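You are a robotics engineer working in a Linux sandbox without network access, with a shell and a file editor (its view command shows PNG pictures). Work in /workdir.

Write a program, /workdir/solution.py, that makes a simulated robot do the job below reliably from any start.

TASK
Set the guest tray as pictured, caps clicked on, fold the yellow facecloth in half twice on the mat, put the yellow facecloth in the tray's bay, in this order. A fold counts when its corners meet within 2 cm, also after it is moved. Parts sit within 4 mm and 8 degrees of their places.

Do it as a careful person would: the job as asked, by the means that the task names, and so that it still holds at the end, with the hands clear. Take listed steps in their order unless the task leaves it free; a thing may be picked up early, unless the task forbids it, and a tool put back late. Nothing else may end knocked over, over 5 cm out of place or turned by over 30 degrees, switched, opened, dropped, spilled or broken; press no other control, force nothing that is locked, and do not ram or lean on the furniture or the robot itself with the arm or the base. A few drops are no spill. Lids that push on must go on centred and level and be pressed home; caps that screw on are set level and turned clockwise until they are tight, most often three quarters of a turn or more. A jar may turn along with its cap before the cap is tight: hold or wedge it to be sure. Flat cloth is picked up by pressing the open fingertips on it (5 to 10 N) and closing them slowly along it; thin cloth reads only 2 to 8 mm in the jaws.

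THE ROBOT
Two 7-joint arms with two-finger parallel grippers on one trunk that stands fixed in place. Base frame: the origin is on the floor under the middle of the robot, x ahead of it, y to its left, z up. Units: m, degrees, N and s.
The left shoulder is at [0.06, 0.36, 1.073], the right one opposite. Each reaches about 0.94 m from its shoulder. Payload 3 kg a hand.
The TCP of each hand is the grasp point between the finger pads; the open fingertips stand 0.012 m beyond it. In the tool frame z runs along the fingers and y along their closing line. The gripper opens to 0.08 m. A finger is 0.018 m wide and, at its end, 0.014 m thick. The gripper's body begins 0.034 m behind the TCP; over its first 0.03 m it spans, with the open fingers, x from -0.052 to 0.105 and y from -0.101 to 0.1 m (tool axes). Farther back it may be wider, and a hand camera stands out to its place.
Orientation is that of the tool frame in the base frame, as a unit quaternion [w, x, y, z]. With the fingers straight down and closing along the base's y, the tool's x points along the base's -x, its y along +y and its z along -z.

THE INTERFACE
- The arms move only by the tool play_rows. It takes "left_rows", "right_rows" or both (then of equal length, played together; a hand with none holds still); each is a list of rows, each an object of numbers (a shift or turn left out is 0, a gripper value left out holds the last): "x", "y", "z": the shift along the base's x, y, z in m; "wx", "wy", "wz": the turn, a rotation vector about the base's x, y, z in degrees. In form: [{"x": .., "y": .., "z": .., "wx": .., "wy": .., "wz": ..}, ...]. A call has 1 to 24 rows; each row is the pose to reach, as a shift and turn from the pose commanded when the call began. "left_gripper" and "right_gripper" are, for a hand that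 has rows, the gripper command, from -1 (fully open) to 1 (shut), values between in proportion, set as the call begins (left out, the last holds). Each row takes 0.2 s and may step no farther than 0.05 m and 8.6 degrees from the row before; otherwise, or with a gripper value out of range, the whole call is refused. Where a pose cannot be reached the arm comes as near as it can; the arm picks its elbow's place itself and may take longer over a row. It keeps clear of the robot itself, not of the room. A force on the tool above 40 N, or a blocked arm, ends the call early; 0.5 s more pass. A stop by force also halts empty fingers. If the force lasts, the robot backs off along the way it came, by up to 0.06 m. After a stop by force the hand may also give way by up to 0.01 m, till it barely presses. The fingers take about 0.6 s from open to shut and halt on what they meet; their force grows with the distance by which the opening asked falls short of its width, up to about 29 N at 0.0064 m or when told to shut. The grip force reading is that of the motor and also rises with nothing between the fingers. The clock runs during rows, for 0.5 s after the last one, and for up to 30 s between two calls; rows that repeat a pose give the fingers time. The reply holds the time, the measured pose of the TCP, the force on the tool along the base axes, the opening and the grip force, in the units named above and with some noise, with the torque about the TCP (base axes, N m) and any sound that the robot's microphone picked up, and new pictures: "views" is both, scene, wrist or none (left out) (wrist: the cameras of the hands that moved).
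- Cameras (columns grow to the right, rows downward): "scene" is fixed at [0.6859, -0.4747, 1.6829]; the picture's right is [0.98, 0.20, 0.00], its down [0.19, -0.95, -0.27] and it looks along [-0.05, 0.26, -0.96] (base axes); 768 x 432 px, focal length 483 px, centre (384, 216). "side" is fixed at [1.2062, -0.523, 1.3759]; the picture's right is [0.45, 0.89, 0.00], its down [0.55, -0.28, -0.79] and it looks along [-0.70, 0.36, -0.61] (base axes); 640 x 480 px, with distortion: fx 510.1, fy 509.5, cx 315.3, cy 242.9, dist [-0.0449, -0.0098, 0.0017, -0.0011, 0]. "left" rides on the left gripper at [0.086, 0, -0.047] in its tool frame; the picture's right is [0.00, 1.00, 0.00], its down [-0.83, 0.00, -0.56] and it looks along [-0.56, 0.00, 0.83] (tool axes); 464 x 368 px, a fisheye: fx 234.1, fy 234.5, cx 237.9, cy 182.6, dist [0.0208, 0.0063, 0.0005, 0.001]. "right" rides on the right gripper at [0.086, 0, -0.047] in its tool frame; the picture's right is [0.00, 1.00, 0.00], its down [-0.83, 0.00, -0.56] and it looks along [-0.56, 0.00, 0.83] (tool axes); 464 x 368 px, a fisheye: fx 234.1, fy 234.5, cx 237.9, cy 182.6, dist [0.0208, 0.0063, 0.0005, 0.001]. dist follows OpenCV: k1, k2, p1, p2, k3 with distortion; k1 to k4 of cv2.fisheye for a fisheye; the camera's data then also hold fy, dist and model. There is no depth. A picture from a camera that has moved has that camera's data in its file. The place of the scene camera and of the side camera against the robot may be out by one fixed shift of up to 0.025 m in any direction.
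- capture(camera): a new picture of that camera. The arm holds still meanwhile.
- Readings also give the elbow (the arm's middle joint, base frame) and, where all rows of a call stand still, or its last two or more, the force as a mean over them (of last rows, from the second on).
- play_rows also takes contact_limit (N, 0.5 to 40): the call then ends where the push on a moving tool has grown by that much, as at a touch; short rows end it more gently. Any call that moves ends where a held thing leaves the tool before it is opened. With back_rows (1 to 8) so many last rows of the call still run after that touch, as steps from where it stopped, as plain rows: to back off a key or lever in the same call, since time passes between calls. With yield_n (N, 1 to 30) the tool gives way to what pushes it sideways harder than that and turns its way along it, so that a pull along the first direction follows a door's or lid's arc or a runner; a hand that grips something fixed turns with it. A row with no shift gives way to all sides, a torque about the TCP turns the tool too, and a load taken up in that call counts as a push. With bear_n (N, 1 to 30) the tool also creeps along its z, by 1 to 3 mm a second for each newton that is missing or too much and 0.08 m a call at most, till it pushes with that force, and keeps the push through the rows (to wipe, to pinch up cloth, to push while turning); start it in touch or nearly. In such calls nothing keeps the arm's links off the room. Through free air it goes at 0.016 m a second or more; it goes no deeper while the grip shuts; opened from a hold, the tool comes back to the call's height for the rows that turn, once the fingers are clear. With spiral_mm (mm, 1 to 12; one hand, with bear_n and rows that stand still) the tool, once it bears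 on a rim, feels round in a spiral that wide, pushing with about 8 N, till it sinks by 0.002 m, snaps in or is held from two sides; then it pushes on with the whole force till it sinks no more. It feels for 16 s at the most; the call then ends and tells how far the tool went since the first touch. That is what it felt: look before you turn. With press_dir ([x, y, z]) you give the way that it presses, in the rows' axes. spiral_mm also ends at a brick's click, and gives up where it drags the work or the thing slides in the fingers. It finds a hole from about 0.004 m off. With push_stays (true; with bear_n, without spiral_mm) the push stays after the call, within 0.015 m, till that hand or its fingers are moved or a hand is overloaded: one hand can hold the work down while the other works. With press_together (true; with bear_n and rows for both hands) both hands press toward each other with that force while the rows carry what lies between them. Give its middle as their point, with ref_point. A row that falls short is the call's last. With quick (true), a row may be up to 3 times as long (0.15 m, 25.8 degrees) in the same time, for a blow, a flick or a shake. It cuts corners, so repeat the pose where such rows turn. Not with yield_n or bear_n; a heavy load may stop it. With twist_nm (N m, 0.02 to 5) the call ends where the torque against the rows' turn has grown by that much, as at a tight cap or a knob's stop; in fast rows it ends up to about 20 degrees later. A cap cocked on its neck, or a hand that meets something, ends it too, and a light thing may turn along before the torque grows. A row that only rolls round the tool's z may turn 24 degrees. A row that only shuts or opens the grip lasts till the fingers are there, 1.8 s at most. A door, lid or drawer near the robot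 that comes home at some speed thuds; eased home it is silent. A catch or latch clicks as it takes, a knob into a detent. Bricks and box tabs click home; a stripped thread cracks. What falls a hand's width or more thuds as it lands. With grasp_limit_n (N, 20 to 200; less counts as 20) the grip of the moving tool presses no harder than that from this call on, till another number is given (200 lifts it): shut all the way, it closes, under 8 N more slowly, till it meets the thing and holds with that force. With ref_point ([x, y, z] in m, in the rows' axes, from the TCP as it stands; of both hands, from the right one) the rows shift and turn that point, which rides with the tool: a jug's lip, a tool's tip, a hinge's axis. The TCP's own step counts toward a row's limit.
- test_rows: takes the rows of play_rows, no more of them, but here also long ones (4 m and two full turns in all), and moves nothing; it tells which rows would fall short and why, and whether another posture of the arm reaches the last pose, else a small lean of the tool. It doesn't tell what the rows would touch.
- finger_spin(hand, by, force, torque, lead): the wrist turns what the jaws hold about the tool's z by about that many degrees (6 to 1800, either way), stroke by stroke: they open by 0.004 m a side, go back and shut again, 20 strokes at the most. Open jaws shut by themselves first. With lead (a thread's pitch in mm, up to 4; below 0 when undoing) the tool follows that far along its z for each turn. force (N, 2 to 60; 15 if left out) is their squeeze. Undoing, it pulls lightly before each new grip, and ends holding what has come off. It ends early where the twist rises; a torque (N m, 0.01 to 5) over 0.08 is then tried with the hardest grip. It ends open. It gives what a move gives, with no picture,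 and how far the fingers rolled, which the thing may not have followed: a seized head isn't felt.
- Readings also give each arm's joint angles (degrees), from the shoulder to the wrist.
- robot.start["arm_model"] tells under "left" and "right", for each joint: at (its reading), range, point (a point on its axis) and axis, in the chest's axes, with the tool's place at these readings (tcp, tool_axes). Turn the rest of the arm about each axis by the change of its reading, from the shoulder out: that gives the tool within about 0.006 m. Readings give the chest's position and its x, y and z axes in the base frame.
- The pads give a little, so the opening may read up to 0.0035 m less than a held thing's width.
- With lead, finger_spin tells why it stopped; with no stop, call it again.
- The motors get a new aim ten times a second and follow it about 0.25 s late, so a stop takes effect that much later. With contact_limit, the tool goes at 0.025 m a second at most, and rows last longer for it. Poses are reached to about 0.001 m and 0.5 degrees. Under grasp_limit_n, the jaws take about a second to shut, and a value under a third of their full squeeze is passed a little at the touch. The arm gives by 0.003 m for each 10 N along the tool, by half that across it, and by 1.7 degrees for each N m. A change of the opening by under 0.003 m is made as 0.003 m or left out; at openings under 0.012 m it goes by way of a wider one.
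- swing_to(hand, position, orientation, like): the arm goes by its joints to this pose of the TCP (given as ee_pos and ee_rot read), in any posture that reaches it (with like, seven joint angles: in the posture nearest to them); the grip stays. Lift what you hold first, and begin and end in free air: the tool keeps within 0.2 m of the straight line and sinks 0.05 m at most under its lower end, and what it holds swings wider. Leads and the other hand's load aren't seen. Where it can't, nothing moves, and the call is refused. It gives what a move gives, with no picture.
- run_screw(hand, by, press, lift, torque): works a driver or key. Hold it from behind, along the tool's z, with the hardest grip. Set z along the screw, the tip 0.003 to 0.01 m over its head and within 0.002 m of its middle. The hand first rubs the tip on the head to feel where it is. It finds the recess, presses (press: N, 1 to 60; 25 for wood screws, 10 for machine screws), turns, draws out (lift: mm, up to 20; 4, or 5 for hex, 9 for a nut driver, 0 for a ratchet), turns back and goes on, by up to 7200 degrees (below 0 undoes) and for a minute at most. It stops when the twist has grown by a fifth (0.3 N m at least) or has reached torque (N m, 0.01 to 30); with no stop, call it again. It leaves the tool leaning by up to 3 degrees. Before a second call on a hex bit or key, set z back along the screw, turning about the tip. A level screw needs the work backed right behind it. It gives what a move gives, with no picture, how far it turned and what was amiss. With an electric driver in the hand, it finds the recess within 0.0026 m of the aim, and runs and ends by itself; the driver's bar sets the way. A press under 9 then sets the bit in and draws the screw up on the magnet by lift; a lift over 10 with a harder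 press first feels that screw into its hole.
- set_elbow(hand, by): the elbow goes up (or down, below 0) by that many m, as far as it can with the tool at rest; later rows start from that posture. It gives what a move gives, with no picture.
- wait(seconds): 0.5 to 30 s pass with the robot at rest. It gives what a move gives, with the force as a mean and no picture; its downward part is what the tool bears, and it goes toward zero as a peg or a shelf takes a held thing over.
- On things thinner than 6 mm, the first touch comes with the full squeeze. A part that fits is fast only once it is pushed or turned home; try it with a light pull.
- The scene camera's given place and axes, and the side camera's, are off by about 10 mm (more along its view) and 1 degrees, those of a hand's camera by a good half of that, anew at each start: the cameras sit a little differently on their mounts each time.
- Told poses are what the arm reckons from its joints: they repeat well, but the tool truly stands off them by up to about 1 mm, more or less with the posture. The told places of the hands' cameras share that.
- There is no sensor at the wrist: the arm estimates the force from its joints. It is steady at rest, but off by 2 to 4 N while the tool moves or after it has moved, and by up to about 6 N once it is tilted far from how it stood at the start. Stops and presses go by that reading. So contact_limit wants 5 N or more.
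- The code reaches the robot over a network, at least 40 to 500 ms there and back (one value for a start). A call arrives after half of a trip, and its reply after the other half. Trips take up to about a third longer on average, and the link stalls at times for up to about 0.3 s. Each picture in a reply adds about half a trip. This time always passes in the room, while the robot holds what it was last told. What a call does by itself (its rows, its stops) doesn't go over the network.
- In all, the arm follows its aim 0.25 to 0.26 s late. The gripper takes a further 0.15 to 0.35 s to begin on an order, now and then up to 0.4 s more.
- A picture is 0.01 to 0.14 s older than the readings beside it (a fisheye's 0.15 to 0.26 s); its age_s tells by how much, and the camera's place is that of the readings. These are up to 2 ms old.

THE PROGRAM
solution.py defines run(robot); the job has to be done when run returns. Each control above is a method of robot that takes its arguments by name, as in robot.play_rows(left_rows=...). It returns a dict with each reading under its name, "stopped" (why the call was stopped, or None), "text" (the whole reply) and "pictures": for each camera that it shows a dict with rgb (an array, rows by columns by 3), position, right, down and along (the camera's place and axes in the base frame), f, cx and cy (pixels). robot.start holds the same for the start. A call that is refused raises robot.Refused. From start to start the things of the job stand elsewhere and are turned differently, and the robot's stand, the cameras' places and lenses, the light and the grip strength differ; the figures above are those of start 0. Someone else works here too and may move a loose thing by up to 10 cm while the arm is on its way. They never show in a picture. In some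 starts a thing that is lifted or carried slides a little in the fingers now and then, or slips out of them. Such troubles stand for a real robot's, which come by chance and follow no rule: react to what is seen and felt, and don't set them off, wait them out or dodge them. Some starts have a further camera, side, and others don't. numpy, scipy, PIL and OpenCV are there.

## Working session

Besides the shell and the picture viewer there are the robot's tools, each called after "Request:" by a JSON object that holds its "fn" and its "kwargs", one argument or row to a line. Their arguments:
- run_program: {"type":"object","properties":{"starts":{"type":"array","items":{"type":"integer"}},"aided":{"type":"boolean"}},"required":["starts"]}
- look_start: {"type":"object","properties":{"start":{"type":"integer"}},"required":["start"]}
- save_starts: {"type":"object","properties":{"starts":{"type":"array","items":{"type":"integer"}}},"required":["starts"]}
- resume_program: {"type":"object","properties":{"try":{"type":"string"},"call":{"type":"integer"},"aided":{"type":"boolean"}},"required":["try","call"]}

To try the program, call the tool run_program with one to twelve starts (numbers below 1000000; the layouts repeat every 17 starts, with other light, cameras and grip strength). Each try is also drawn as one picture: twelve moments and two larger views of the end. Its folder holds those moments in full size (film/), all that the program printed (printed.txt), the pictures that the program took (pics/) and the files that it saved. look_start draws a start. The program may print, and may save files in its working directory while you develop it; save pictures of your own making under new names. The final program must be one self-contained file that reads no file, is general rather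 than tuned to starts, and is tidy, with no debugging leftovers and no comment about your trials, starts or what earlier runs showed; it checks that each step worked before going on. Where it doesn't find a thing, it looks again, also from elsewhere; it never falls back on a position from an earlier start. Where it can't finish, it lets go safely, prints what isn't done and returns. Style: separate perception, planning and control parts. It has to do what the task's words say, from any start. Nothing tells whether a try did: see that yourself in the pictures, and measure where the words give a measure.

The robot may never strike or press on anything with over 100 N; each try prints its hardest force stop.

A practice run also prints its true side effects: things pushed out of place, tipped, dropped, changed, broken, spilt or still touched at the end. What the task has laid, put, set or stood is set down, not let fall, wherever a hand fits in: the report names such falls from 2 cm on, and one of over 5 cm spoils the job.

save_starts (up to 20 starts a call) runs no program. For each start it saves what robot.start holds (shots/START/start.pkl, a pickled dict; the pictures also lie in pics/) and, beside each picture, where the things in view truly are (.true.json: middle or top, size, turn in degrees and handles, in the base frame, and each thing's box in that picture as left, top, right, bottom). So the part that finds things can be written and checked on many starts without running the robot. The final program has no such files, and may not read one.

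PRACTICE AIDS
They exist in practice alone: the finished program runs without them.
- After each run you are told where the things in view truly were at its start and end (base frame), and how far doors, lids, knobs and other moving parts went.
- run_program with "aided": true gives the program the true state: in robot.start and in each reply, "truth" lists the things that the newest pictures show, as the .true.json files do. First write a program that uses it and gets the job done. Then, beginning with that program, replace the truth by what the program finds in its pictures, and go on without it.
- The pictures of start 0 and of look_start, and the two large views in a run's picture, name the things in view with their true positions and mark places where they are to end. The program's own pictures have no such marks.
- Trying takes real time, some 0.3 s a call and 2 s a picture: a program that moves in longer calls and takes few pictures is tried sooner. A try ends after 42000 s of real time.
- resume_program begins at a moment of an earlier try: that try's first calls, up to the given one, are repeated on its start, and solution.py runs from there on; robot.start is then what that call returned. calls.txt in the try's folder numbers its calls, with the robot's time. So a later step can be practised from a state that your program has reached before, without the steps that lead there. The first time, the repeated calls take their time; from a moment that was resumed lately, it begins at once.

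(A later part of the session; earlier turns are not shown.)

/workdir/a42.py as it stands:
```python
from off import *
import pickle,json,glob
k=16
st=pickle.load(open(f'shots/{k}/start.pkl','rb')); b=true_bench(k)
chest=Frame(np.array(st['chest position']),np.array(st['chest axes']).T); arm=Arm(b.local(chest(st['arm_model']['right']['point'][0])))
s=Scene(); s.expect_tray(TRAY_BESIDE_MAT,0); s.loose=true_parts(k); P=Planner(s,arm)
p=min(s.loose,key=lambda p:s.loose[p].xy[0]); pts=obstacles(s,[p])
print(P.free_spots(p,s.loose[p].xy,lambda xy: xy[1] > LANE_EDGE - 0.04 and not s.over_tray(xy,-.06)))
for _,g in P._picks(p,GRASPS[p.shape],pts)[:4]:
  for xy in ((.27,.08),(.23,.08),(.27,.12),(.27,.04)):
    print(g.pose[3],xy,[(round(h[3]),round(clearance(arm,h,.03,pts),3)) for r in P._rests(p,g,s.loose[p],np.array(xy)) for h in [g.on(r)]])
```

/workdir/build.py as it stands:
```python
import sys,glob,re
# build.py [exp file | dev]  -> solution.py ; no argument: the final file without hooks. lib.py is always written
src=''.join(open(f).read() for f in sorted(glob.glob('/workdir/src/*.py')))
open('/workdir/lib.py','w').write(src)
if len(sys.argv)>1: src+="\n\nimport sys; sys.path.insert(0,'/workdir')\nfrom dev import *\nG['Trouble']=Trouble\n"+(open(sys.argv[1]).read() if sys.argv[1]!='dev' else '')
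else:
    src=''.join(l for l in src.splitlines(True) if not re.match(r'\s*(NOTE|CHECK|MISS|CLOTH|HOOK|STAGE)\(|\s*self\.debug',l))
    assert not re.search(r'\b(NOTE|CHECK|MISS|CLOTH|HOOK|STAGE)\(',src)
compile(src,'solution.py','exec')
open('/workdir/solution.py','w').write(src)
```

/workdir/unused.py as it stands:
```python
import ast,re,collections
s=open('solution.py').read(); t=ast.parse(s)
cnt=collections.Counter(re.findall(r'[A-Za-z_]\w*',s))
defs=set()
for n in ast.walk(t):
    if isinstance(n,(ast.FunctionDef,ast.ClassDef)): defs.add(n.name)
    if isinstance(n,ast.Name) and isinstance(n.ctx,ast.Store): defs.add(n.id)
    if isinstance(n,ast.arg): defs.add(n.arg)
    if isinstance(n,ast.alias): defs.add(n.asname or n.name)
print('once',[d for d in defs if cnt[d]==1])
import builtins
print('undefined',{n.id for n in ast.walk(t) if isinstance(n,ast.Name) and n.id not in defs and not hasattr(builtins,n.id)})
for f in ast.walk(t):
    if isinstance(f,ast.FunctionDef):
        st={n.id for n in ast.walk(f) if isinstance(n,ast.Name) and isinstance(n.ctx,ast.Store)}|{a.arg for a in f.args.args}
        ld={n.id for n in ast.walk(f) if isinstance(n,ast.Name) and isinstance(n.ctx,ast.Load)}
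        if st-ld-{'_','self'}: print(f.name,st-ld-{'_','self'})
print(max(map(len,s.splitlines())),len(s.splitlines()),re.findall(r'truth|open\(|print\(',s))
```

```bash
cd /workdir; grep "^> move\|^> cloth\|seek\|dropped\|^> seen" runs/052_start101/log.txt | cut -c1-220; grep -n "may_ride" lib.py; sed -i 's/s.over_tray(xy,-.06)/s.over_tray(xy-[.06,0])/' a42.py; ./py a42.py | head -1
```

```text
> move orange cap False [  0.       0.       0.0165 105.       0.       0.    ] 0.0460 [0.2689 0.0805]
> cloth 498 330 [-0.118 -0.082] [0.11  0.056]
> cloth 552 0 [-0.124 -0.22 ] [ 0.068 -0.052]
> move orange bottle True [ 0.     0.     0.055 75.     0.     0.   ] 0.0520 [0.1614 0.1272]
> move orange cap True [ 0.      0.      0.0165 45.      0.      0.    ] 0.0460 [0.159  0.1272]
1390:        may_ride = part.shape.height < 0.03
1391:        return self.aside(part, lambda xy: xy[1] > LANE_EDGE - 0.04 and not (may_ride and self.scene.over_tray(xy - [0.06, 0])))
[array([ 0.34, -0.12]), array([ 0.34, -0.1 ]), array([ 0.34, -0.08]), array([0.27, 0.08]), array([0.27, 0.04]), array([0.31, 0.04])]
```

View /workdir/runs/052_start101/film.png

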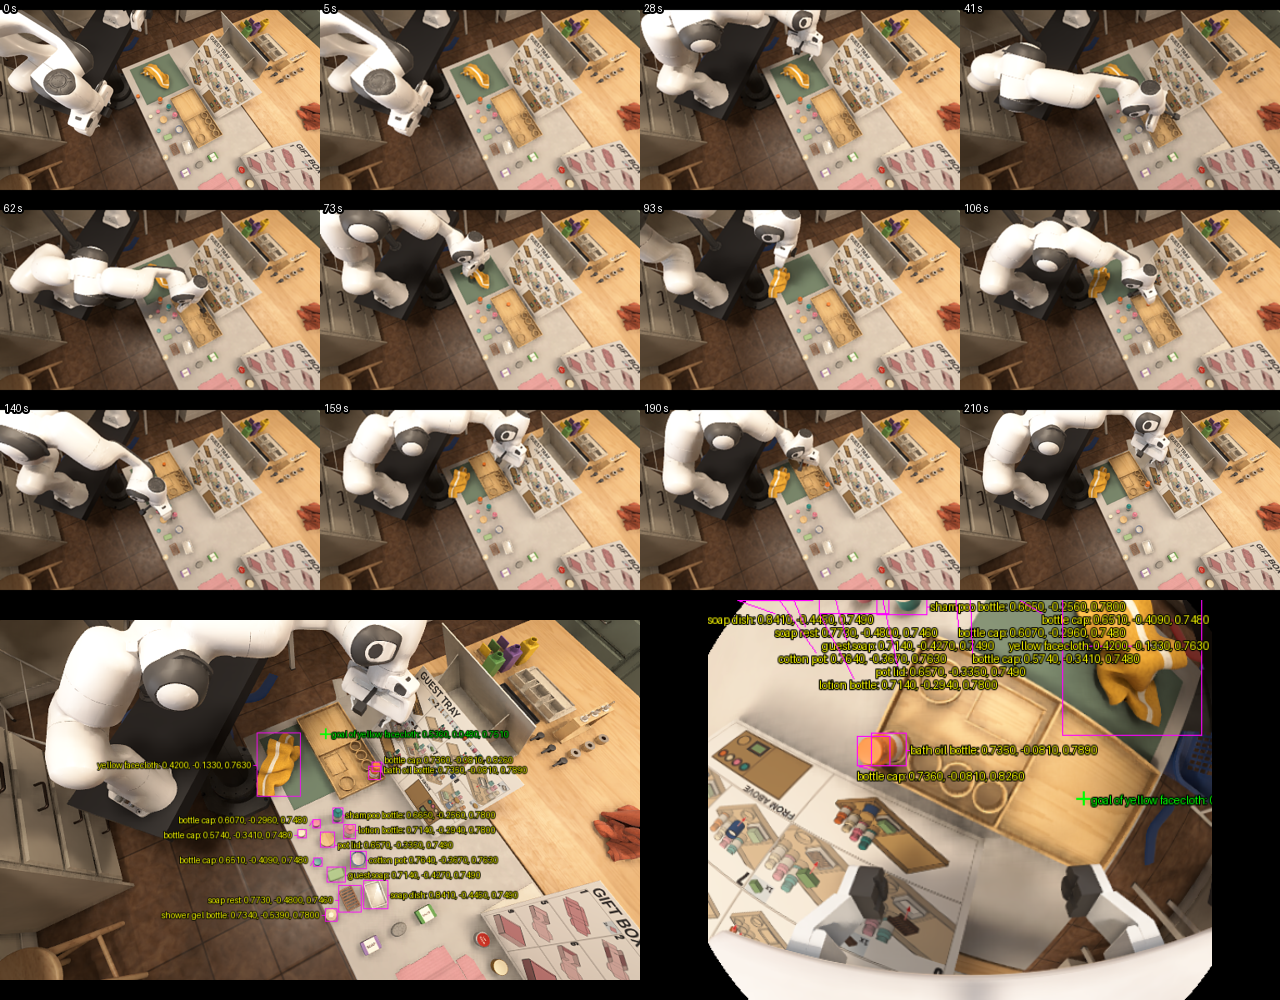

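```bash
cd /workdir && python build.py && python unused.py; cp solution.py /tmp/final053.py; diff /tmp/final048.py solution.py
```

```text
once ['__matmul__', '__call__']
undefined {'trouble'}
146 2598 ['print(', 'print(']
747c747,748
<         """Stand the tray on its feet there; with one end on the mat it slopes a little."""
---
>         """Stand the tray on its feet there, with what lies in it; with one end on the mat it slopes a little."""
>         riders = {part: self.tray.inverse() @ frame for part, frame in self.loose.items() if self.over_tray(frame.xy)}
750a752
>         self.loose.update({part: self.tray @ frame for part, frame in riders.items()})
1071c1073
< LANE_EDGE = -0.018
---
> LANE_EDGE, PARKING_END = -0.018, 0.1
1366c1368,1369
<         for xy in self.free_spots(part, frame.xy, keep_out)[::2]:
---
>         spots = self.free_spots(part, frame.xy, keep_out)
>         for xy in spots[::2] + spots[1::2]:
1377a1381,1385
>     def out_of_lane(self, part):
>         """Moves that put the part out of the tray's way; a low one may ride along in the bay, away from the wall that is gripped."""
>         may_ride = part.shape.height < 0.03
>         return self.aside(part, lambda xy: xy[1] > LANE_EDGE - 0.04 and not (may_ride and self.scene.over_tray(xy - [0.06, 0])))
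> 
1445a1454
>         reach = np.linalg.norm(local - waist, axis=1).max()
1449c1458
<             crowding = max(0.05 - np.linalg.norm(xy[:, None] - parts, axis=2).min(), 0)
---
>             crowding = max(reach + 0.04 - np.linalg.norm(parts - goal.xy, axis=1).min(), 0)
1844c1853
<         """Creep down, by about that depth, until the fingertips rest on something with that force."""
---
>         """Creep down, by about that depth, until the fingertips rest on something with that force. Tells whether the arms stayed free."""
1848c1857,1858
<                 return
---
>                 break
>         return not any(sign in self.reading["text"] for sign in ("blocked", "leant"))
1876,1877c1886,1887
<         """Bring the elbow back up where it has drifted aside, into the other arm's way."""
<         if abs(self.reading[side + "_joint angles"][2]) > 10:
---
>         """Bring the elbow back up where it has drifted aside, into the other arm's way. One that has flipped over needs more room."""
>         if 10 < abs(self.reading[side + "_joint angles"][2]) < 90:
1918,1919c1928,1934
<     now = rig.pose("left")
<     rig.move("left", at_height(now, max(now[2], OVER_BOARD)), left_rest(rig))
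---
>     """Take the left hand up and back; where the other arm hems it in, it first edges away."""
>     rest = left_rest(rig)
>     for _ in range(3):
>         now = rig.pose("left")
>         if not rig.move("left", at_height(now, max(now[2], OVER_BOARD)), rest):
>             break
>         rig.move("left", line(rig.pose("left"), rest, 8)[0])
1922c1937
<         rig.move("left", left_rest(rig))
---
>         rig.move("left", rest)
2059c2074
<         caps = [part for part in self.scene.loose if part.shape is CAP]
---
>         caps = [part for part, frame in self.scene.loose.items() if part.shape is CAP and not self.scene.over_tray(frame.xy)]
2121a2137,2138
>         self.worker.find_cloth()
>         self.clear_away(lambda xy, radius: xy[0] - radius < PARKING_END)
2122a2140,2144
>         self.clear_away(lambda xy, radius: xy[1] + radius > LANE_EDGE + 0.01)
>         self.slide_tray(TRAY_ON_MAT, TRAY_PLAY)
> 
>     def clear_away(self, reaches_in):
>         """Put aside the parts on the table that reach into an area, as told by their middle and radius."""
2124,2126c2146,2147
<             in_lane = [part for part, frame in self.scene.loose.items()
<                        if frame.xy[1] + part.shape.radius > LANE_EDGE + 0.01 and not self.scene.over_tray(frame.xy)]
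<             moves = [move for part in in_lane for move in self.planner.aside(part, lambda xy: xy[1] > LANE_EDGE - 0.04)]
---
>             moves = [move for part, frame in self.scene.loose.items()
>                      if reaches_in(frame.xy, part.shape.radius) and not self.scene.over_tray(frame.xy) for move in self.planner.out_of_lane(part)]
2130d2150
<         self.slide_tray(TRAY_ON_MAT, TRAY_PLAY)
2163d2182
<             self.worker.find_cloth()
2173a2193
>             self.worker.find_cloth()
2375,2376c2395
<         self.press_and_shut(poses, above + nip.layers * 0.004, nip)
<         return True
---
>         return self.press_and_shut(poses, above + nip.layers * 0.004, nip)
2379c2398,2399
<         self.rig.bear(sides, depth, nip.press)
---
>         if not self.rig.bear(sides, depth, nip.press):
>             return False
2389a2410
>         return True
```

Request:
{"fn": "run_program", "kwargs": {
  "starts": [126,127,128,129,130,131,132,133,134,135,136,137]
}}

```text
start 126: the program ran to its end; ended at 1286 s after 611 calls; force stops 1, the hardest at 40 N; side effects: none; picture: runs/053_start126/film.png
truly, at the start (base frame, m): soap dish middle [0.927, -0.186, 0.749], turned 8.0 degrees; soap rest middle [0.918, -0.256, 0.746], turned -8.0 degrees; guest soap middle [0.831, -0.278, 0.749], turned 89.0 degrees; cotton pot middle [0.83, -0.194, 0.763], turned -12.0 degrees; pot lid middle [0.742, -0.232, 0.749], turned -174.0 degrees; shampoo bottle middle [0.645, -0.166, 0.78], turned 20.0 degrees; lotion bottle middle [0.734, -0.159, 0.78], turned 1.0 degrees; shower gel bottle middle [0.913, -0.318, 0.78], turned 134.0 degrees; bath oil bottle middle [0.587, -0.2, 0.78], turned -5.0 degrees; bottle cap middle [0.637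, -0.233, 0.748], turned 42.0 degrees; bottle cap middle [0.742, -0.301, 0.748], turned 41.0 degrees; bottle cap middle [0.556, -0.288, 0.748], turned -52.0 degrees; bottle cap middle [0.686, -0.263, 0.748], turned 98.0 degrees; yellow facecloth middle [0.416, -0.127, 0.766], its own corners [[0.391, -0.224, 0.754], [0.424, -0.148, 0.746], [0.547, -0.079, 0.774], [0.363, -0.201, 0.757]], 30% lying open; mat top [0.415, -0.114, 0.743], turned 0.0 degrees; tray's bay top [0.685, -0.034, 0.748], turned 0.0 degrees
truly, at the end (base frame, m): soap dish middle [0.816, -0.074, 0.757], turned 0.0 degrees; soap rest middle [0.817, -0.073, 0.758], turned 0.0 degrees; guest soap middle [0.816, -0.075, 0.773], turned 180.0 degrees; cotton pot middle [0.899, -0.075, 0.771], turned 15.0 degrees; pot lid middle [0.9, -0.074, 0.796], turned -144.0 degrees; shampoo bottle middle [0.792, 0.015, 0.788], turned 50.0 degrees; lotion bottle middle [0.833, 0.015, 0.788], turned -57.0 degrees; shower gel bottle middle [0.874, 0.015, 0.788], turned -25.0 degrees; bath oil bottle middle [0.914, 0.016, 0.788], turned -64.0 degrees; bottle cap middle [0.792, 0.015, 0.825], turned 56.0 degrees; bottle cap middle [0.833, 0.015, 0.825], turned 23.0 degrees; bottle cap middle [0.874, 0.015, 0.825], turned -81.0 degrees; bottle cap middle [0.914, 0.016, 0.825], turned 69.0 degrees; yellow facecloth middle [0.692, -0.034, 0.762], its own corners [[0.626, 0.021, 0.761], [0.636, 0.02, 0.768], [0.627, 0.028, 0.754], [0.625, 0.014, 0.757]], 26% lying open; mat top [0.415, -0.114, 0.743], turned 0.0 degrees; tray's bay top [0.683, -0.035, 0.748], turned 0.0 degrees
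The tray is set and the folded facecloth lies in its bay.

start 127: the program ran to its end; ended at 1221 s after 551 calls; force stops 0; side effects: none; picture: runs/053_start127/film.png
truly, at the start (base frame, m): soap dish middle [0.907, -0.134, 0.749], turned -1.0 degrees; soap rest middle [0.908, -0.224, 0.746], turned -84.0 degrees; guest soap middle [0.831, -0.225, 0.749], turned 119.0 degrees; cotton pot middle [0.804, -0.12, 0.763], turned 24.0 degrees; pot lid middle [0.732, -0.173, 0.749], turned 171.0 degrees; shampoo bottle middle [0.645, -0.113, 0.78], turned 8.0 degrees; lotion bottle middle [0.742, -0.108, 0.78], turned 13.0 degrees; shower gel bottle middle [0.741, -0.242, 0.78], turned -7.0 degrees; bath oil bottle middle [0.595, -0.103, 0.78], turned 1.0 degrees; bottle cap middle [0.583, -0.243, 0.748], turned 132.0 degrees; bottle cap middle [0.668, -0.178, 0.748], turned -15.0 degrees; bottle cap middle [0.584, -0.17, 0.748], turned 151.0 degrees; bottle cap middle [0.67, -0.232, 0.748], turned -81.0 degrees; yellow facecloth middle [0.386, -0.041, 0.765], its own corners [[0.3, -0.092, 0.752], [0.378, -0.061, 0.746], [0.521, -0.095, 0.764], [0.295, -0.06, 0.759]], 31% lying open; mat top [0.415, -0.064, 0.743], turned 0.0 degrees; tray's bay top [0.685, 0.016, 0.748], turned 0.0 degrees
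truly, at the end (base frame, m): soap dish middle [0.817, -0.025, 0.757], turned 0.0 degrees; soap rest middle [0.816, -0.025, 0.758], turned 0.0 degrees; guest soap middle [0.817, -0.025, 0.773], turned 179.0 degrees; cotton pot middle [0.9, -0.024, 0.771], turned 54.0 degrees; pot lid middle [0.9, -0.023, 0.796], turned -159.0 degrees; shampoo bottle middle [0.792, 0.066, 0.788], turned 69.0 degrees; lotion bottle middle [0.833, 0.065, 0.788], turned 165.0 degrees; shower gel bottle middle [0.874, 0.066, 0.788], turned -63.0 degrees; bath oil bottle middle [0.914, 0.066, 0.788], turned -77.0 degrees; bottle cap middle [0.792, 0.066, 0.825], turned -136.0 degrees; bottle cap middle [0.833, 0.065, 0.825], turned -28.0 degrees; bottle cap middle [0.874, 0.066, 0.825], turned 121.0 degrees; bottle cap middle [0.914, 0.066, 0.825], turned -113.0 degrees; yellow facecloth middle [0.693, 0.019, 0.761], its own corners [[0.617, 0.064, 0.762], [0.633, 0.069, 0.769], [0.628, 0.072, 0.751], [0.623, 0.066, 0.757]], 26% lying open; mat top [0.415, -0.064, 0.743], turned 0.0 degrees; tray's bay top [0.683, 0.015, 0.748], turned 0.0 degrees
The tray is set and the folded facecloth lies in its bay.

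start 128: the program ran to its end; ended at 1488 s after 719 calls; force stops 0; side effects: none; picture: runs/053_start128/film.png
truly, at the start (base frame, m): soap dish middle [0.819, -0.462, 0.749], turned -41.0 degrees; soap rest middle [0.785, -0.536, 0.746], turned -25.0 degrees; guest soap middle [0.726, -0.433, 0.749], turned 52.0 degrees; cotton pot middle [0.785, -0.378, 0.763], turned -48.0 degrees; pot lid middle [0.67, -0.383, 0.749], turned -51.0 degrees; shampoo bottle middle [0.653, -0.245, 0.78], turned -59.0 degrees; lotion bottle middle [0.612, -0.344, 0.78], turned -114.0 degrees; shower gel bottle middle [0.699, -0.278, 0.78], turned -42.0 degrees; bath oil bottle middle [0.658, -0.312, 0.78], turned -54.0 degrees; bottle cap middle [0.58, -0.289, 0.748], turned -26.0 degrees; bottle cap middle [0.523, -0.321, 0.748], turned -112.0 degrees; bottle cap middle [0.562, -0.364, 0.748], turned -154.0 degrees; bottle cap middle [0.683, -0.472, 0.748], turned 129.0 degrees; yellow facecloth middle [0.478, -0.055, 0.765], its own corners [[0.387, -0.092, 0.755], [0.467, -0.075, 0.746], [0.606, -0.125, 0.758], [0.385, -0.063, 0.759]], 32% lying open; mat top [0.531, -0.056, 0.743], turned -45.0 degrees; tray's bay top [0.778, -0.19, 0.748], turned -45.0 degrees
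truly, at the end (base frame, m): soap dish middle [0.844, -0.311, 0.757], turned -44.0 degrees; soap rest middle [0.844, -0.31, 0.758], turned -44.0 degrees; guest soap middle [0.845, -0.31, 0.773], turned 135.0 degrees; cotton pot middle [0.905, -0.369, 0.771], turned -49.0 degrees; pot lid middle [0.905, -0.368, 0.796], turned -36.0 degrees; shampoo bottle middle [0.891, -0.229, 0.788], turned -73.0 degrees; lotion bottle middle [0.92, -0.258, 0.788], turned -23.0 degrees; shower gel bottle middle [0.95, -0.287, 0.788], turned 50.0 degrees; bath oil bottle middle [0.978, -0.315, 0.788], turned 36.0 degrees; bottle cap middle [0.891, -0.229, 0.825], turned 19.0 degrees; bottle cap middle [0.92, -0.258, 0.825], turned -57.0 degrees; bottle cap middle [0.95, -0.287, 0.825], turned -93.0 degrees; bottle cap middle [0.978, -0.315, 0.825], turned -154.0 degrees; yellow facecloth middle [0.777, -0.186, 0.761], its own corners [[0.765, -0.101, 0.76], [0.769, -0.102, 0.754], [0.772, -0.111, 0.773], [0.759, -0.101, 0.763]], 27% lying open; mat top [0.531, -0.056, 0.743], turned -45.0 degrees; tray's bay top [0.778, -0.188, 0.748], turned -45.0 degrees
The tray is set and the folded facecloth lies in its bay.

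start 129: the program ran to its end; ended at 3352 s after 1377 calls; force stops 0; side effects: none; picture: runs/053_start129/film.png
truly, at the start (base frame, m): soap dish middle [0.785, -0.541, 0.749], turned -28.0 degrees; soap rest middle [0.709, -0.57, 0.746], turned -51.0 degrees; guest soap middle [0.65, -0.53, 0.749], turned 48.0 degrees; cotton pot middle [0.707, -0.469, 0.763], turned -50.0 degrees; pot lid middle [0.607, -0.436, 0.749], turned -140.0 degrees; shampoo bottle middle [0.671, -0.412, 0.78], turned -172.0 degrees; lotion bottle middle [0.589, -0.36, 0.78], turned 161.0 degrees; shower gel bottle middle [0.526, -0.41, 0.78], turned 56.0 degrees; bath oil bottle middle [0.522, -0.312, 0.78], turned -43.0 degrees; bottle cap middle [0.497, -0.358, 0.748], turned -68.0 degrees; bottle cap middle [0.464, -0.403, 0.748], turned -127.0 degrees; bottle cap middle [0.583, -0.492, 0.748], turned -13.0 degrees; bottle cap middle [0.433, -0.373, 0.748], turned 131.0 degrees; yellow facecloth middle [0.483, -0.068, 0.77], its own corners [[0.386, -0.066, 0.753], [0.464, -0.079, 0.746], [0.551, -0.186, 0.766], [0.406, -0.038, 0.755]], 27% lying open; mat top [0.46, -0.127, 0.743], turned -45.0 degrees; tray's bay top [0.707, -0.261, 0.748], turned -45.0 degrees
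truly, at the end (base frame, m): soap dish middle [0.772, -0.383, 0.757], turned -45.0 degrees; soap rest middle [0.588, -0.447, 0.755], turned -49.0 degrees; guest soap middle [0.65, -0.53, 0.749], turned 48.0 degrees; cotton pot middle [0.83, -0.443, 0.771], turned -38.0 degrees; pot lid middle [0.609, -0.435, 0.749], turned -140.0 degrees; shampoo bottle middle [0.819, -0.303, 0.788], turned -169.0 degrees; lotion bottle middle [0.848, -0.331, 0.788], turned -109.0 degrees; shower gel bottle middle [0.875, -0.36, 0.788], turned 145.0 degrees; bath oil bottle middle [0.905, -0.389, 0.788], turned 45.0 degrees; bottle cap middle [0.819, -0.303, 0.825], turned -8.0 degrees; bottle cap middle [0.848, -0.331, 0.825], turned -1.0 degrees; bottle cap middle [0.875, -0.36, 0.825], turned 60.0 degrees; bottle cap middle [0.905, -0.389, 0.825], turned -173.0 degrees; yellow facecloth middle [0.717, -0.262, 0.761], its own corners [[0.695, -0.178, 0.761], [0.708, -0.185, 0.769], [0.707, -0.177, 0.753], [0.701, -0.179, 0.757]], 26% lying open; mat top [0.46, -0.127, 0.743], turned -45.0 degrees; tray's bay top [0.706, -0.261, 0.748], turned -45.0 degrees
Not done: put the soap rest in its place; put the soap in its place; put the pot lid in its place.

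start 130: the program ran to its end; ended at 1190 s after 576 calls; force stops 0; side effects: none; picture: runs/053_start130/film.png
truly, at the start (base frame, m): soap dish middle [0.851, -0.455, 0.749], turned -37.0 degrees; soap rest middle [0.797, -0.507, 0.746], turned -47.0 degrees; guest soap middle [0.683, -0.457, 0.749], turned 61.0 degrees; cotton pot middle [0.756, -0.42, 0.763], turned -57.0 degrees; pot lid middle [0.637, -0.379, 0.749], turned -46.0 degrees; shampoo bottle middle [0.665, -0.256, 0.78], turned -45.0 degrees; lotion bottle middle [0.798, -0.611, 0.78], turned 15.0 degrees; shower gel bottle middle [0.569, -0.34, 0.78], turned -176.0 degrees; bath oil bottle middle [0.629, -0.209, 0.78], turned -49.0 degrees; bottle cap middle [0.716, -0.359, 0.748], turned -64.0 degrees; bottle cap middle [0.603, -0.293, 0.748], turned -65.0 degrees; bottle cap middle [0.513, -0.286, 0.748], turned 51.0 degrees; bottle cap middle [0.7, -0.286, 0.748], turned 129.0 degrees; yellow facecloth middle [0.555, -0.036, 0.767], its own corners [[0.457, -0.011, 0.753], [0.535, -0.047, 0.746], [0.598, -0.161, 0.779], [0.483, 0.016, 0.757]], 27% lying open; mat top [0.531, -0.056, 0.743], turned -45.0 degrees; tray's bay top [0.778, -0.19, 0.748], turned -45.0 degrees
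truly, at the end (base frame, m): soap dish middle [0.844, -0.308, 0.757], turned -45.0 degrees; soap rest middle [0.844, -0.308, 0.758], turned -45.0 degrees; guest soap middle [0.844, -0.311, 0.773], turned 135.0 degrees; cotton pot middle [0.904, -0.368, 0.771], turned -57.0 degrees; pot lid middle [0.904, -0.368, 0.796], turned -31.0 degrees; shampoo bottle middle [0.891, -0.227, 0.788], turned -45.0 degrees; lotion bottle middle [0.92, -0.257, 0.788], turned 122.0 degrees; shower gel bottle middle [0.949, -0.285, 0.788], turned -87.0 degrees; bath oil bottle middle [0.978, -0.314, 0.788], turned 24.0 degrees; bottle cap middle [0.891, -0.227, 0.825], turned -19.0 degrees; bottle cap middle [0.92, -0.257, 0.825], turned -4.0 degrees; bottle cap middle [0.949, -0.285, 0.825], turned 94.0 degrees; bottle cap middle [0.978, -0.314, 0.825], turned -175.0 degrees; yellow facecloth middle [0.779, -0.186, 0.762], its own corners [[0.78, -0.099, 0.76], [0.773, -0.107, 0.77], [0.773, -0.098, 0.751], [0.767, -0.107, 0.757]], 26% lying open; mat top [0.531, -0.056, 0.743], turned -45.0 degrees; tray's bay top [0.778, -0.186, 0.748], turned -45.0 degrees
The tray is set and the folded facecloth lies in its bay.

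start 131: the program ran to its end; ended at 907 s after 414 calls; force stops 0; side effects: none; picture: runs/053_start131/film.png
truly, at the start (base frame, m): soap dish middle [0.848, -0.473, 0.749], turned -42.0 degrees; soap rest middle [0.792, -0.531, 0.746], turned 59.0 degrees; guest soap middle [0.708, -0.455, 0.749], turned 44.0 degrees; cotton pot middle [0.795, -0.394, 0.763], turned -36.0 degrees; pot lid middle [0.654, -0.411, 0.749], turned -40.0 degrees; shampoo bottle middle [0.679, -0.277, 0.78], turned -71.0 degrees; lotion bottle middle [0.605, -0.356, 0.78], turned -52.0 degrees; shower gel bottle middle [0.738, -0.36, 0.78], turned -112.0 degrees; bath oil bottle middle [0.643, -0.227, 0.78], turned -51.0 degrees; bottle cap middle [0.73, -0.502, 0.748], turned 173.0 degrees; bottle cap middle [0.508, -0.288, 0.748], turned -154.0 degrees; bottle cap middle [0.604, -0.283, 0.748], turned -38.0 degrees; bottle cap middle [0.542, -0.322, 0.748], turned 73.0 degrees; yellow facecloth middle [0.553, -0.014, 0.765], its own corners [[0.454, -0.014, 0.753], [0.535, -0.028, 0.746], [0.646, -0.125, 0.749], [0.464, 0.011, 0.766]], 31% lying open; mat top [0.531, -0.056, 0.743], turned -45.0 degrees; tray's bay top [0.778, -0.19, 0.748], turned -45.0 degrees
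truly, at the end (base frame, m): soap dish middle [0.843, -0.309, 0.757], turned -45.0 degrees; soap rest middle [0.842, -0.309, 0.758], turned 135.0 degrees; guest soap middle [0.843, -0.308, 0.773], turned 135.0 degrees; cotton pot middle [0.903, -0.367, 0.771], turned -36.0 degrees; pot lid middle [0.903, -0.367, 0.796], turned -24.0 degrees; shampoo bottle middle [0.889, -0.228, 0.788], turned -72.0 degrees; lotion bottle middle [0.918, -0.257, 0.788], turned 38.0 degrees; shower gel bottle middle [0.948, -0.285, 0.788], turned 8.0 degrees; bath oil bottle middle [0.976, -0.314, 0.788], turned 26.0 degrees; bottle cap middle [0.889, -0.228, 0.825], turned -176.0 degrees; bottle cap middle [0.918, -0.257, 0.825], turned -139.0 degrees; bottle cap middle [0.948, -0.285, 0.825], turned 4.0 degrees; bottle cap middle [0.976, -0.314, 0.825], turned 134.0 degrees; yellow facecloth middle [0.783, -0.189, 0.761], its own corners [[0.778, -0.104, 0.758], [0.773, -0.103, 0.768], [0.785, -0.11, 0.771], [0.782, -0.105, 0.751]], 25% lying open; mat top [0.531, -0.056, 0.743], turned -45.0 degrees; tray's bay top [0.776, -0.186, 0.748], turned -45.0 degrees
The tray is set and the folded facecloth lies in its bay.

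start 132: the program ran to its end; ended at 965 s after 421 calls; force stops 0; side effects: none; picture: runs/053_start132/film.png
truly, at the start (base frame, m): soap dish middle [0.866, -0.468, 0.749], turned -54.0 degrees; soap rest middle [0.823, -0.522, 0.746], turned -49.0 degrees; guest soap middle [0.726, -0.448, 0.749], turned 145.0 degrees; cotton pot middle [0.792, -0.395, 0.763], turned -139.0 degrees; pot lid middle [0.701, -0.333, 0.749], turned 101.0 degrees; shampoo bottle middle [0.646, -0.25, 0.78], turned -51.0 degrees; lotion bottle middle [0.798, -0.616, 0.78], turned 112.0 degrees; shower gel bottle middle [0.571, -0.292, 0.78], turned -10.0 degrees; bath oil bottle middle [0.496, -0.298, 0.78], turned -167.0 degrees; bottle cap middle [0.563, -0.361, 0.748], turned 44.0 degrees; bottle cap middle [0.611, -0.336, 0.748], turned 144.0 degrees; bottle cap middle [0.65, -0.446, 0.748], turned -52.0 degrees; bottle cap middle [0.63, -0.386, 0.748], turned -73.0 degrees; yellow facecloth middle [0.51, -0.086, 0.766], its own corners [[0.41, -0.091, 0.757], [0.492, -0.101, 0.746], [0.613, -0.194, 0.757], [0.423, -0.063, 0.765]], 30% lying open; mat top [0.531, -0.056, 0.743], turned -45.0 degrees; tray's bay top [0.778, -0.19, 0.748], turned -45.0 degrees
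truly, at the end (base frame, m): soap dish middle [0.843, -0.31, 0.757], turned -45.0 degrees; soap rest middle [0.843, -0.31, 0.758], turned 135.0 degrees; guest soap middle [0.844, -0.311, 0.773], turned 134.0 degrees; cotton pot middle [0.902, -0.368, 0.771], turned -137.0 degrees; pot lid middle [0.902, -0.368, 0.796], turned 116.0 degrees; shampoo bottle middle [0.889, -0.229, 0.788], turned -36.0 degrees; lotion bottle middle [0.918, -0.257, 0.788], turned -147.0 degrees; shower gel bottle middle [0.947, -0.286, 0.788], turned 64.0 degrees; bath oil bottle middle [0.976, -0.315, 0.788], turned -91.0 degrees; bottle cap middle [0.889, -0.229, 0.825], turned 104.0 degrees; bottle cap middle [0.918, -0.257, 0.825], turned -176.0 degrees; bottle cap middle [0.947, -0.286, 0.825], turned 4.0 degrees; bottle cap middle [0.976, -0.315, 0.825], turned -13.0 degrees; yellow facecloth middle [0.786, -0.192, 0.76], its own corners [[0.765, -0.107, 0.762], [0.781, -0.115, 0.773], [0.77, -0.11, 0.751], [0.769, -0.107, 0.757]], 26% lying open; mat top [0.531, -0.056, 0.743], turned -45.0 degrees; tray's bay top [0.776, -0.187, 0.748], turned -45.0 degrees
The tray is set and the folded facecloth lies in its bay.

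start 133: the program ran to its end; ended at 1161 s after 518 calls; force stops 3, the hardest at 40 N; side effects: none; picture: runs/053_start133/film.png
truly, at the start (base frame, m): soap dish middle [0.922, -0.179, 0.749], turned -9.0 degrees; soap rest middle [0.89, -0.277, 0.746], turned -49.0 degrees; guest soap middle [0.821, -0.259, 0.749], turned 91.0 degrees; cotton pot middle [0.833, -0.178, 0.763], turned -9.0 degrees; pot lid middle [0.757, -0.259, 0.749], turned -147.0 degrees; shampoo bottle middle [0.649, -0.161, 0.78], turned -6.0 degrees; lotion bottle middle [0.715, -0.164, 0.78], turned 2.0 degrees; shower gel bottle middle [0.769, -0.17, 0.78], turned 2.0 degrees; bath oil bottle middle [0.601, -0.212, 0.78], turned 106.0 degrees; bottle cap middle [0.688, -0.308, 0.748], turned 108.0 degrees; bottle cap middle [0.69, -0.264, 0.748], turned 153.0 degrees; bottle cap middle [0.621, -0.265, 0.748], turned -63.0 degrees; bottle cap middle [0.682, -0.211, 0.748], turned 14.0 degrees; yellow facecloth middle [0.401, -0.152, 0.766], its own corners [[0.332, -0.226, 0.757], [0.399, -0.176, 0.746], [0.544, -0.165, 0.759], [0.323, -0.193, 0.761]], 29% lying open; mat top [0.415, -0.114, 0.743], turned 0.0 degrees; tray's bay top [0.685, -0.034, 0.748], turned 0.0 degrees
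truly, at the end (base frame, m): soap dish middle [0.816, -0.074, 0.757], turned 0.0 degrees; soap rest middle [0.817, -0.075, 0.758], turned 0.0 degrees; guest soap middle [0.814, -0.075, 0.773], turned 180.0 degrees; cotton pot middle [0.899, -0.074, 0.771], turned 36.0 degrees; pot lid middle [0.899, -0.075, 0.796], turned -117.0 degrees; shampoo bottle middle [0.791, 0.016, 0.788], turned 39.0 degrees; lotion bottle middle [0.833, 0.015, 0.788], turned -44.0 degrees; shower gel bottle middle [0.873, 0.016, 0.788], turned -43.0 degrees; bath oil bottle middle [0.914, 0.016, 0.788], turned 46.0 degrees; bottle cap middle [0.791, 0.016, 0.825], turned 93.0 degrees; bottle cap middle [0.833, 0.015, 0.825], turned 137.0 degrees; bottle cap middle [0.873, 0.016, 0.825], turned -92.0 degrees; bottle cap middle [0.914, 0.016, 0.825], turned -16.0 degrees; yellow facecloth middle [0.695, -0.034, 0.76], its own corners [[0.628, 0.014, 0.756], [0.636, 0.019, 0.751], [0.637, 0.023, 0.77], [0.623, 0.026, 0.754]], 28% lying open; mat top [0.415, -0.114, 0.743], turned 0.0 degrees; tray's bay top [0.683, -0.035, 0.748], turned 0.0 degrees
The tray is set and the folded facecloth lies in its bay.

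start 134: the program ran to its end; ended at 936 s after 467 calls; force stops 0; side effects: none; picture: runs/053_start134/film.png
truly, at the start (base frame, m): soap dish middle [0.937, -0.234, 0.749], turned 6.0 degrees; soap rest middle [0.907, -0.311, 0.746], turned -4.0 degrees; guest soap middle [0.824, -0.327, 0.749], turned 63.0 degrees; cotton pot middle [0.824, -0.213, 0.763], turned -9.0 degrees; pot lid middle [0.752, -0.321, 0.749], turned 153.0 degrees; shampoo bottle middle [0.542, -0.351, 0.78], turned -165.0 degrees; lotion bottle middle [0.708, -0.247, 0.78], turned 25.0 degrees; shower gel bottle middle [0.761, -0.247, 0.78], turned 3.0 degrees; bath oil bottle middle [0.594, -0.205, 0.78], turned -2.0 degrees; bottle cap middle [0.596, -0.331, 0.748], turned -6.0 degrees; bottle cap middle [0.646, -0.333, 0.748], turned -37.0 degrees; bottle cap middle [0.607, -0.285, 0.748], turned -3.0 degrees; bottle cap middle [0.653, -0.273, 0.748], turned -102.0 degrees; yellow facecloth middle [0.428, -0.187, 0.766], its own corners [[0.373, -0.27, 0.756], [0.431, -0.212, 0.746], [0.574, -0.168, 0.754], [0.359, -0.246, 0.769]], 30% lying open; mat top [0.415, -0.164, 0.743], turned 0.0 degrees; tray's bay top [0.685, -0.084, 0.748], turned 0.0 degrees
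truly, at the end (base frame, m): soap dish middle [0.817, -0.124, 0.757], turned 0.0 degrees; soap rest middle [0.817, -0.124, 0.758], turned 1.0 degrees; guest soap middle [0.816, -0.122, 0.773], turned -180.0 degrees; cotton pot middle [0.9, -0.123, 0.771], turned 21.0 degrees; pot lid middle [0.9, -0.123, 0.796], turned -161.0 degrees; shampoo bottle middle [0.792, -0.033, 0.788], turned -120.0 degrees; lotion bottle middle [0.833, -0.033, 0.788], turned -19.0 degrees; shower gel bottle middle [0.874, -0.033, 0.788], turned -56.0 degrees; bath oil bottle middle [0.915, -0.032, 0.788], turned -60.0 degrees; bottle cap middle [0.792, -0.033, 0.825], turned -20.0 degrees; bottle cap middle [0.833, -0.033, 0.825], turned -81.0 degrees; bottle cap middle [0.874, -0.033, 0.825], turned -33.0 degrees; bottle cap middle [0.915, -0.032, 0.825], turned -133.0 degrees; yellow facecloth middle [0.694, -0.081, 0.761], its own corners [[0.637, -0.023, 0.77], [0.631, -0.028, 0.751], [0.627, -0.029, 0.756], [0.623, -0.027, 0.765]], 26% lying open; mat top [0.415, -0.164, 0.743], turned 0.0 degrees; tray's bay top [0.683, -0.084, 0.748], turned 0.0 degrees
The tray is set and the folded facecloth lies in its bay.

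start 135: the program ran to its end; ended at 1247 s after 504 calls; force stops 1, the hardest at 40 N; side effects: none; picture: runs/053_start135/film.png
truly, at the start (base frame, m): soap dish middle [0.841, -0.445, 0.749], turned -54.0 degrees; soap rest middle [0.773, -0.48, 0.746], turned -47.0 degrees; guest soap middle [0.714, -0.427, 0.749], turned 39.0 degrees; cotton pot middle [0.764, -0.367, 0.763], turned -56.0 degrees; pot lid middle [0.657, -0.335, 0.749], turned 127.0 degrees; shampoo bottle middle [0.665, -0.256, 0.78], turned -45.0 degrees; lotion bottle middle [0.714, -0.294, 0.78], turned -48.0 degrees; shower gel bottle middle [0.734, -0.539, 0.78], turned 77.0 degrees; bath oil bottle middle [0.599, -0.228, 0.78], turned -58.0 degrees; bottle cap middle [0.651, -0.409, 0.748], turned 38.0 degrees; bottle cap middle [0.607, -0.296, 0.748], turned 146.0 degrees; bottle cap middle [0.574, -0.341, 0.748], turned -127.0 degrees; bottle cap middle [0.447, -0.237, 0.748], turned -4.0 degrees; yellow facecloth middle [0.501, -0.046, 0.766], its own corners [[0.402, -0.074, 0.755], [0.486, -0.066, 0.746], [0.622, -0.131, 0.768], [0.41, -0.041, 0.766]], 30% lying open; mat top [0.531, -0.056, 0.743], turned -45.0 degrees; tray's bay top [0.778, -0.19, 0.748], turned -45.0 degrees
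truly, at the end (base frame, m): soap dish middle [0.842, -0.311, 0.757], turned -44.0 degrees; soap rest middle [0.842, -0.311, 0.758], turned -44.0 degrees; guest soap middle [0.84, -0.312, 0.773], turned 136.0 degrees; cotton pot middle [0.902, -0.37, 0.771], turned -55.0 degrees; pot lid middle [0.902, -0.369, 0.796], turned 142.0 degrees; shampoo bottle middle [0.889, -0.23, 0.788], turned 16.0 degrees; lotion bottle middle [0.918, -0.259, 0.788], turned 41.0 degrees; shower gel bottle middle [0.947, -0.288, 0.788], turned -173.0 degrees; bath oil bottle middle [0.975, -0.316, 0.788], turned 16.0 degrees; bottle cap middle [0.889, -0.23, 0.825], turned 116.0 degrees; bottle cap middle [0.918, -0.259, 0.825], turned -111.0 degrees; bottle cap middle [0.947, -0.288, 0.825], turned -62.0 degrees; bottle cap middle [0.975, -0.316, 0.825], turned 156.0 degrees; yellow facecloth middle [0.788, -0.194, 0.761], its own corners [[0.79, -0.117, 0.769], [0.779, -0.11, 0.751], [0.777, -0.11, 0.757], [0.775, -0.106, 0.764]], 26% lying open; mat top [0.531, -0.056, 0.743], turned -45.0 degrees; tray's bay top [0.776, -0.189, 0.748], turned -45.0 degrees
The tray is set and the folded facecloth lies in its bay.

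start 136: the program ran to its end; ended at 1215 s after 596 calls; force stops 1, the hardest at 40 N; side effects: none; picture: runs/053_start136/film.png
truly, at the start (base frame, m): soap dish middle [0.908, -0.235, 0.749], turned -1.0 degrees; soap rest middle [0.868, -0.304, 0.746], turned 9.0 degrees; guest soap middle [0.785, -0.288, 0.749], turned 75.0 degrees; cotton pot middle [0.824, -0.214, 0.763], turned -2.0 degrees; pot lid middle [0.716, -0.33, 0.749], turned -91.0 degrees; shampoo bottle middle [0.661, -0.209, 0.78], turned 4.0 degrees; lotion bottle middle [0.709, -0.258, 0.78], turned 7.0 degrees; shower gel bottle middle [0.71, -0.208, 0.78], turned 11.0 degrees; bath oil bottle middle [0.597, -0.219, 0.78], turned -13.0 degrees; bottle cap middle [0.565, -0.337, 0.748], turned 169.0 degrees; bottle cap middle [0.66, -0.311, 0.748], turned 43.0 degrees; bottle cap middle [0.614, -0.274, 0.748], turned -103.0 degrees; bottle cap middle [0.665, -0.265, 0.748], turned 0.0 degrees; yellow facecloth middle [0.431, -0.164, 0.771], its own corners [[0.386, -0.255, 0.753], [0.436, -0.189, 0.746], [0.484, -0.079, 0.812], [0.371, -0.232, 0.766]], 22% lying open; mat top [0.415, -0.164, 0.743], turned 0.0 degrees; tray's bay top [0.685, -0.084, 0.748], turned 0.0 degrees
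truly, at the end (base frame, m): soap dish middle [0.817, -0.127, 0.757], turned 0.0 degrees; soap rest middle [0.817, -0.126, 0.758], turned 179.0 degrees; guest soap middle [0.816, -0.127, 0.773], turned 180.0 degrees; cotton pot middle [0.9, -0.126, 0.771], turned 56.0 degrees; pot lid middle [0.9, -0.126, 0.796], turned -47.0 degrees; shampoo bottle middle [0.792, -0.036, 0.788], turned 79.0 degrees; lotion bottle middle [0.833, -0.037, 0.788], turned -52.0 degrees; shower gel bottle middle [0.874, -0.035, 0.788], turned -52.0 degrees; bath oil bottle middle [0.915, -0.037, 0.788], turned -73.0 degrees; bottle cap middle [0.792, -0.036, 0.825], turned 155.0 degrees; bottle cap middle [0.833, -0.037, 0.825], turned -48.0 degrees; bottle cap middle [0.874, -0.035, 0.825], turned -137.0 degrees; bottle cap middle [0.915, -0.037, 0.825], turned -30.0 degrees; yellow facecloth middle [0.693, -0.084, 0.761], its own corners [[0.63, -0.034, 0.751], [0.626, -0.039, 0.755], [0.628, -0.022, 0.759], [0.636, -0.023, 0.765]], 27% lying open; mat top [0.415, -0.164, 0.743], turned 0.0 degrees; tray's bay top [0.683, -0.086, 0.748], turned 0.0 degrees
The tray is set and the folded facecloth lies in its bay.

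start 137: the program ran to its end; ended at 2063 s after 1002 calls; force stops 0; side effects: none; picture: runs/053_start137/film.png
truly, at the start (base frame, m): soap dish middle [0.916, -0.172, 0.749], turned -9.0 degrees; soap rest middle [0.934, -0.256, 0.746], turned -64.0 degrees; guest soap middle [0.855, -0.261, 0.749], turned 109.0 degrees; cotton pot middle [0.837, -0.192, 0.763], turned 2.0 degrees; pot lid middle [0.76, -0.238, 0.749], turned 2.0 degrees; shampoo bottle middle [0.662, -0.165, 0.78], turned 179.0 degrees; lotion bottle middle [0.717, -0.167, 0.78], turned 4.0 degrees; shower gel bottle middle [0.766, -0.16, 0.78], turned -1.0 degrees; bath oil bottle middle [0.61, -0.183, 0.78], turned -10.0 degrees; bottle cap middle [0.611, -0.236, 0.748], turned -6.0 degrees; bottle cap middle [0.612, -0.289, 0.748], turned 44.0 degrees; bottle cap middle [0.661, -0.263, 0.748], turned 104.0 degrees; bottle cap middle [0.676, -0.216, 0.748], turned -1.0 degrees; yellow facecloth middle [0.384, -0.094, 0.77], its own corners [[0.31, -0.173, 0.752], [0.38, -0.127, 0.746], [0.474, -0.008, 0.764], [0.31, -0.131, 0.767]], 23% lying open; mat top [0.415, -0.114, 0.743], turned 0.0 degrees; tray's bay top [0.685, -0.034, 0.748], turned 0.0 degrees
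truly, at the end (base frame, m): soap dish middle [0.815, -0.071, 0.757], turned 1.0 degrees; soap rest middle [0.814, -0.07, 0.758], turned 1.0 degrees; guest soap middle [0.815, -0.073, 0.773], turned -179.0 degrees; cotton pot middle [0.899, -0.071, 0.771], turned 16.0 degrees; pot lid middle [0.898, -0.071, 0.796], turned 34.0 degrees; shampoo bottle middle [0.791, 0.018, 0.788], turned -135.0 degrees; lotion bottle middle [0.832, 0.018, 0.788], turned -19.0 degrees; shower gel bottle middle [0.872, 0.019, 0.788], turned -61.0 degrees; bath oil bottle middle [0.913, 0.019, 0.788], turned -67.0 degrees; bottle cap middle [0.791, 0.018, 0.825], turned -78.0 degrees; bottle cap middle [0.832, 0.018, 0.825], turned 29.0 degrees; bottle cap middle [0.872, 0.019, 0.825], turned 74.0 degrees; bottle cap middle [0.913, 0.019, 0.825], turned -30.0 degrees; yellow facecloth middle [0.691, -0.032, 0.761], its own corners [[0.627, 0.024, 0.751], [0.623, 0.014, 0.755], [0.618, 0.017, 0.76], [0.632, 0.021, 0.768]], 26% lying open; mat top [0.415, -0.114, 0.743], turned 0.0 degrees; tray's bay top [0.682, -0.033, 0.748], turned 1.0 degrees
The tray is set and the folded facecloth lies in its bay.
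```

```bash
cd /workdir && cat > a43.py <<'E'
import numpy as np
from itertools import combinations
C={126:[[0.626, 0.021, 0.761], [0.636, 0.02, 0.768], [0.627, 0.028, 0.754], [0.625, 0.014, 0.757]],
127:[[0.617, 0.064, 0.762], [0.633, 0.069, 0.769], [0.628, 0.072, 0.751], [0.623, 0.066, 0.757]],
128:[[0.765, -0.101, 0.76], [0.769, -0.102, 0.754], [0.772, -0.111, 0.773], [0.759, -0.101, 0.763]],
129:[[0.695, -0.178, 0.761], [0.708, -0.185, 0.769], [0.707, -0.177, 0.753], [0.701, -0.179, 0.757]],
130:[[0.78, -0.099, 0.76], [0.773, -0.107, 0.77], [0.773, -0.098, 0.751], [0.767, -0.107, 0.757]],
131:[[0.778, -0.104, 0.758], [0.773, -0.103, 0.768], [0.785, -0.11, 0.771], [0.782, -0.105, 0.751]],
132:[[0.765, -0.107, 0.762], [0.781, -0.115, 0.773], [0.77, -0.11, 0.751], [0.769, -0.107, 0.757]],
133:[[0.628, 0.014, 0.756], [0.636, 0.019, 0.751], [0.637, 0.023, 0.77], [0.623, 0.026, 0.754]],
134:[[0.637, -0.023, 0.77], [0.631, -0.028, 0.751], [0.627, -0.029, 0.756], [0.623, -0.027, 0.765]],
135:[[0.79, -0.117, 0.769], [0.779, -0.11, 0.751], [0.777, -0.11, 0.757], [0.775, -0.106, 0.764]],
136:[[0.63, -0.034, 0.751], [0.626, -0.039, 0.755], [0.628, -0.022, 0.759], [0.636, -0.023, 0.765]],
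137:[[0.627, 0.024, 0.751], [0.623, 0.014, 0.755], [0.618, 0.017, 0.76], [0.632, 0.021, 0.768]]}
for k,c in C.items():
    c=np.array(c)*1000
    print(k,'xy %.1f'%max(np.linalg.norm((a-b)[:2]) for a,b in combinations(c,2)),'3d %.1f'%max(np.linalg.norm(a-b) for a,b in combinations(c,2)))
E
./py a43.py; ls runs/053_start129/pics | grep -c png; awk '{print}' runs/053_start129/calls.txt | sed -n '1p;200p;300p;400p;500p;600p;800p;1000p;1200p'
```

```text
126 xy 14.1 3d 18.5
127 xy 16.8 3d 18.9
128 xy 16.4 3d 21.2
129 xy 14.8 3d 17.9
130 xy 15.3 3d 21.0
131 xy 13.9 3d 20.8
132 xy 17.9 3d 25.1
133 xy 14.8 3d 21.5
134 xy 14.6 3d 20.5
135 xy 18.6 3d 22.2
136 xy 18.9 3d 21.4
137 xy 14.6 3d 18.0
383
1 0.2 s capture
200 489.2 s capture
300 740.9 s capture
400 994.5 s play_rows
500 1228.5 s capture
600 1484.5 s play_rows
800 1981.3 s play_rows
1000 2464.0 s play_rows
1200 2938.5 s play_rows
```

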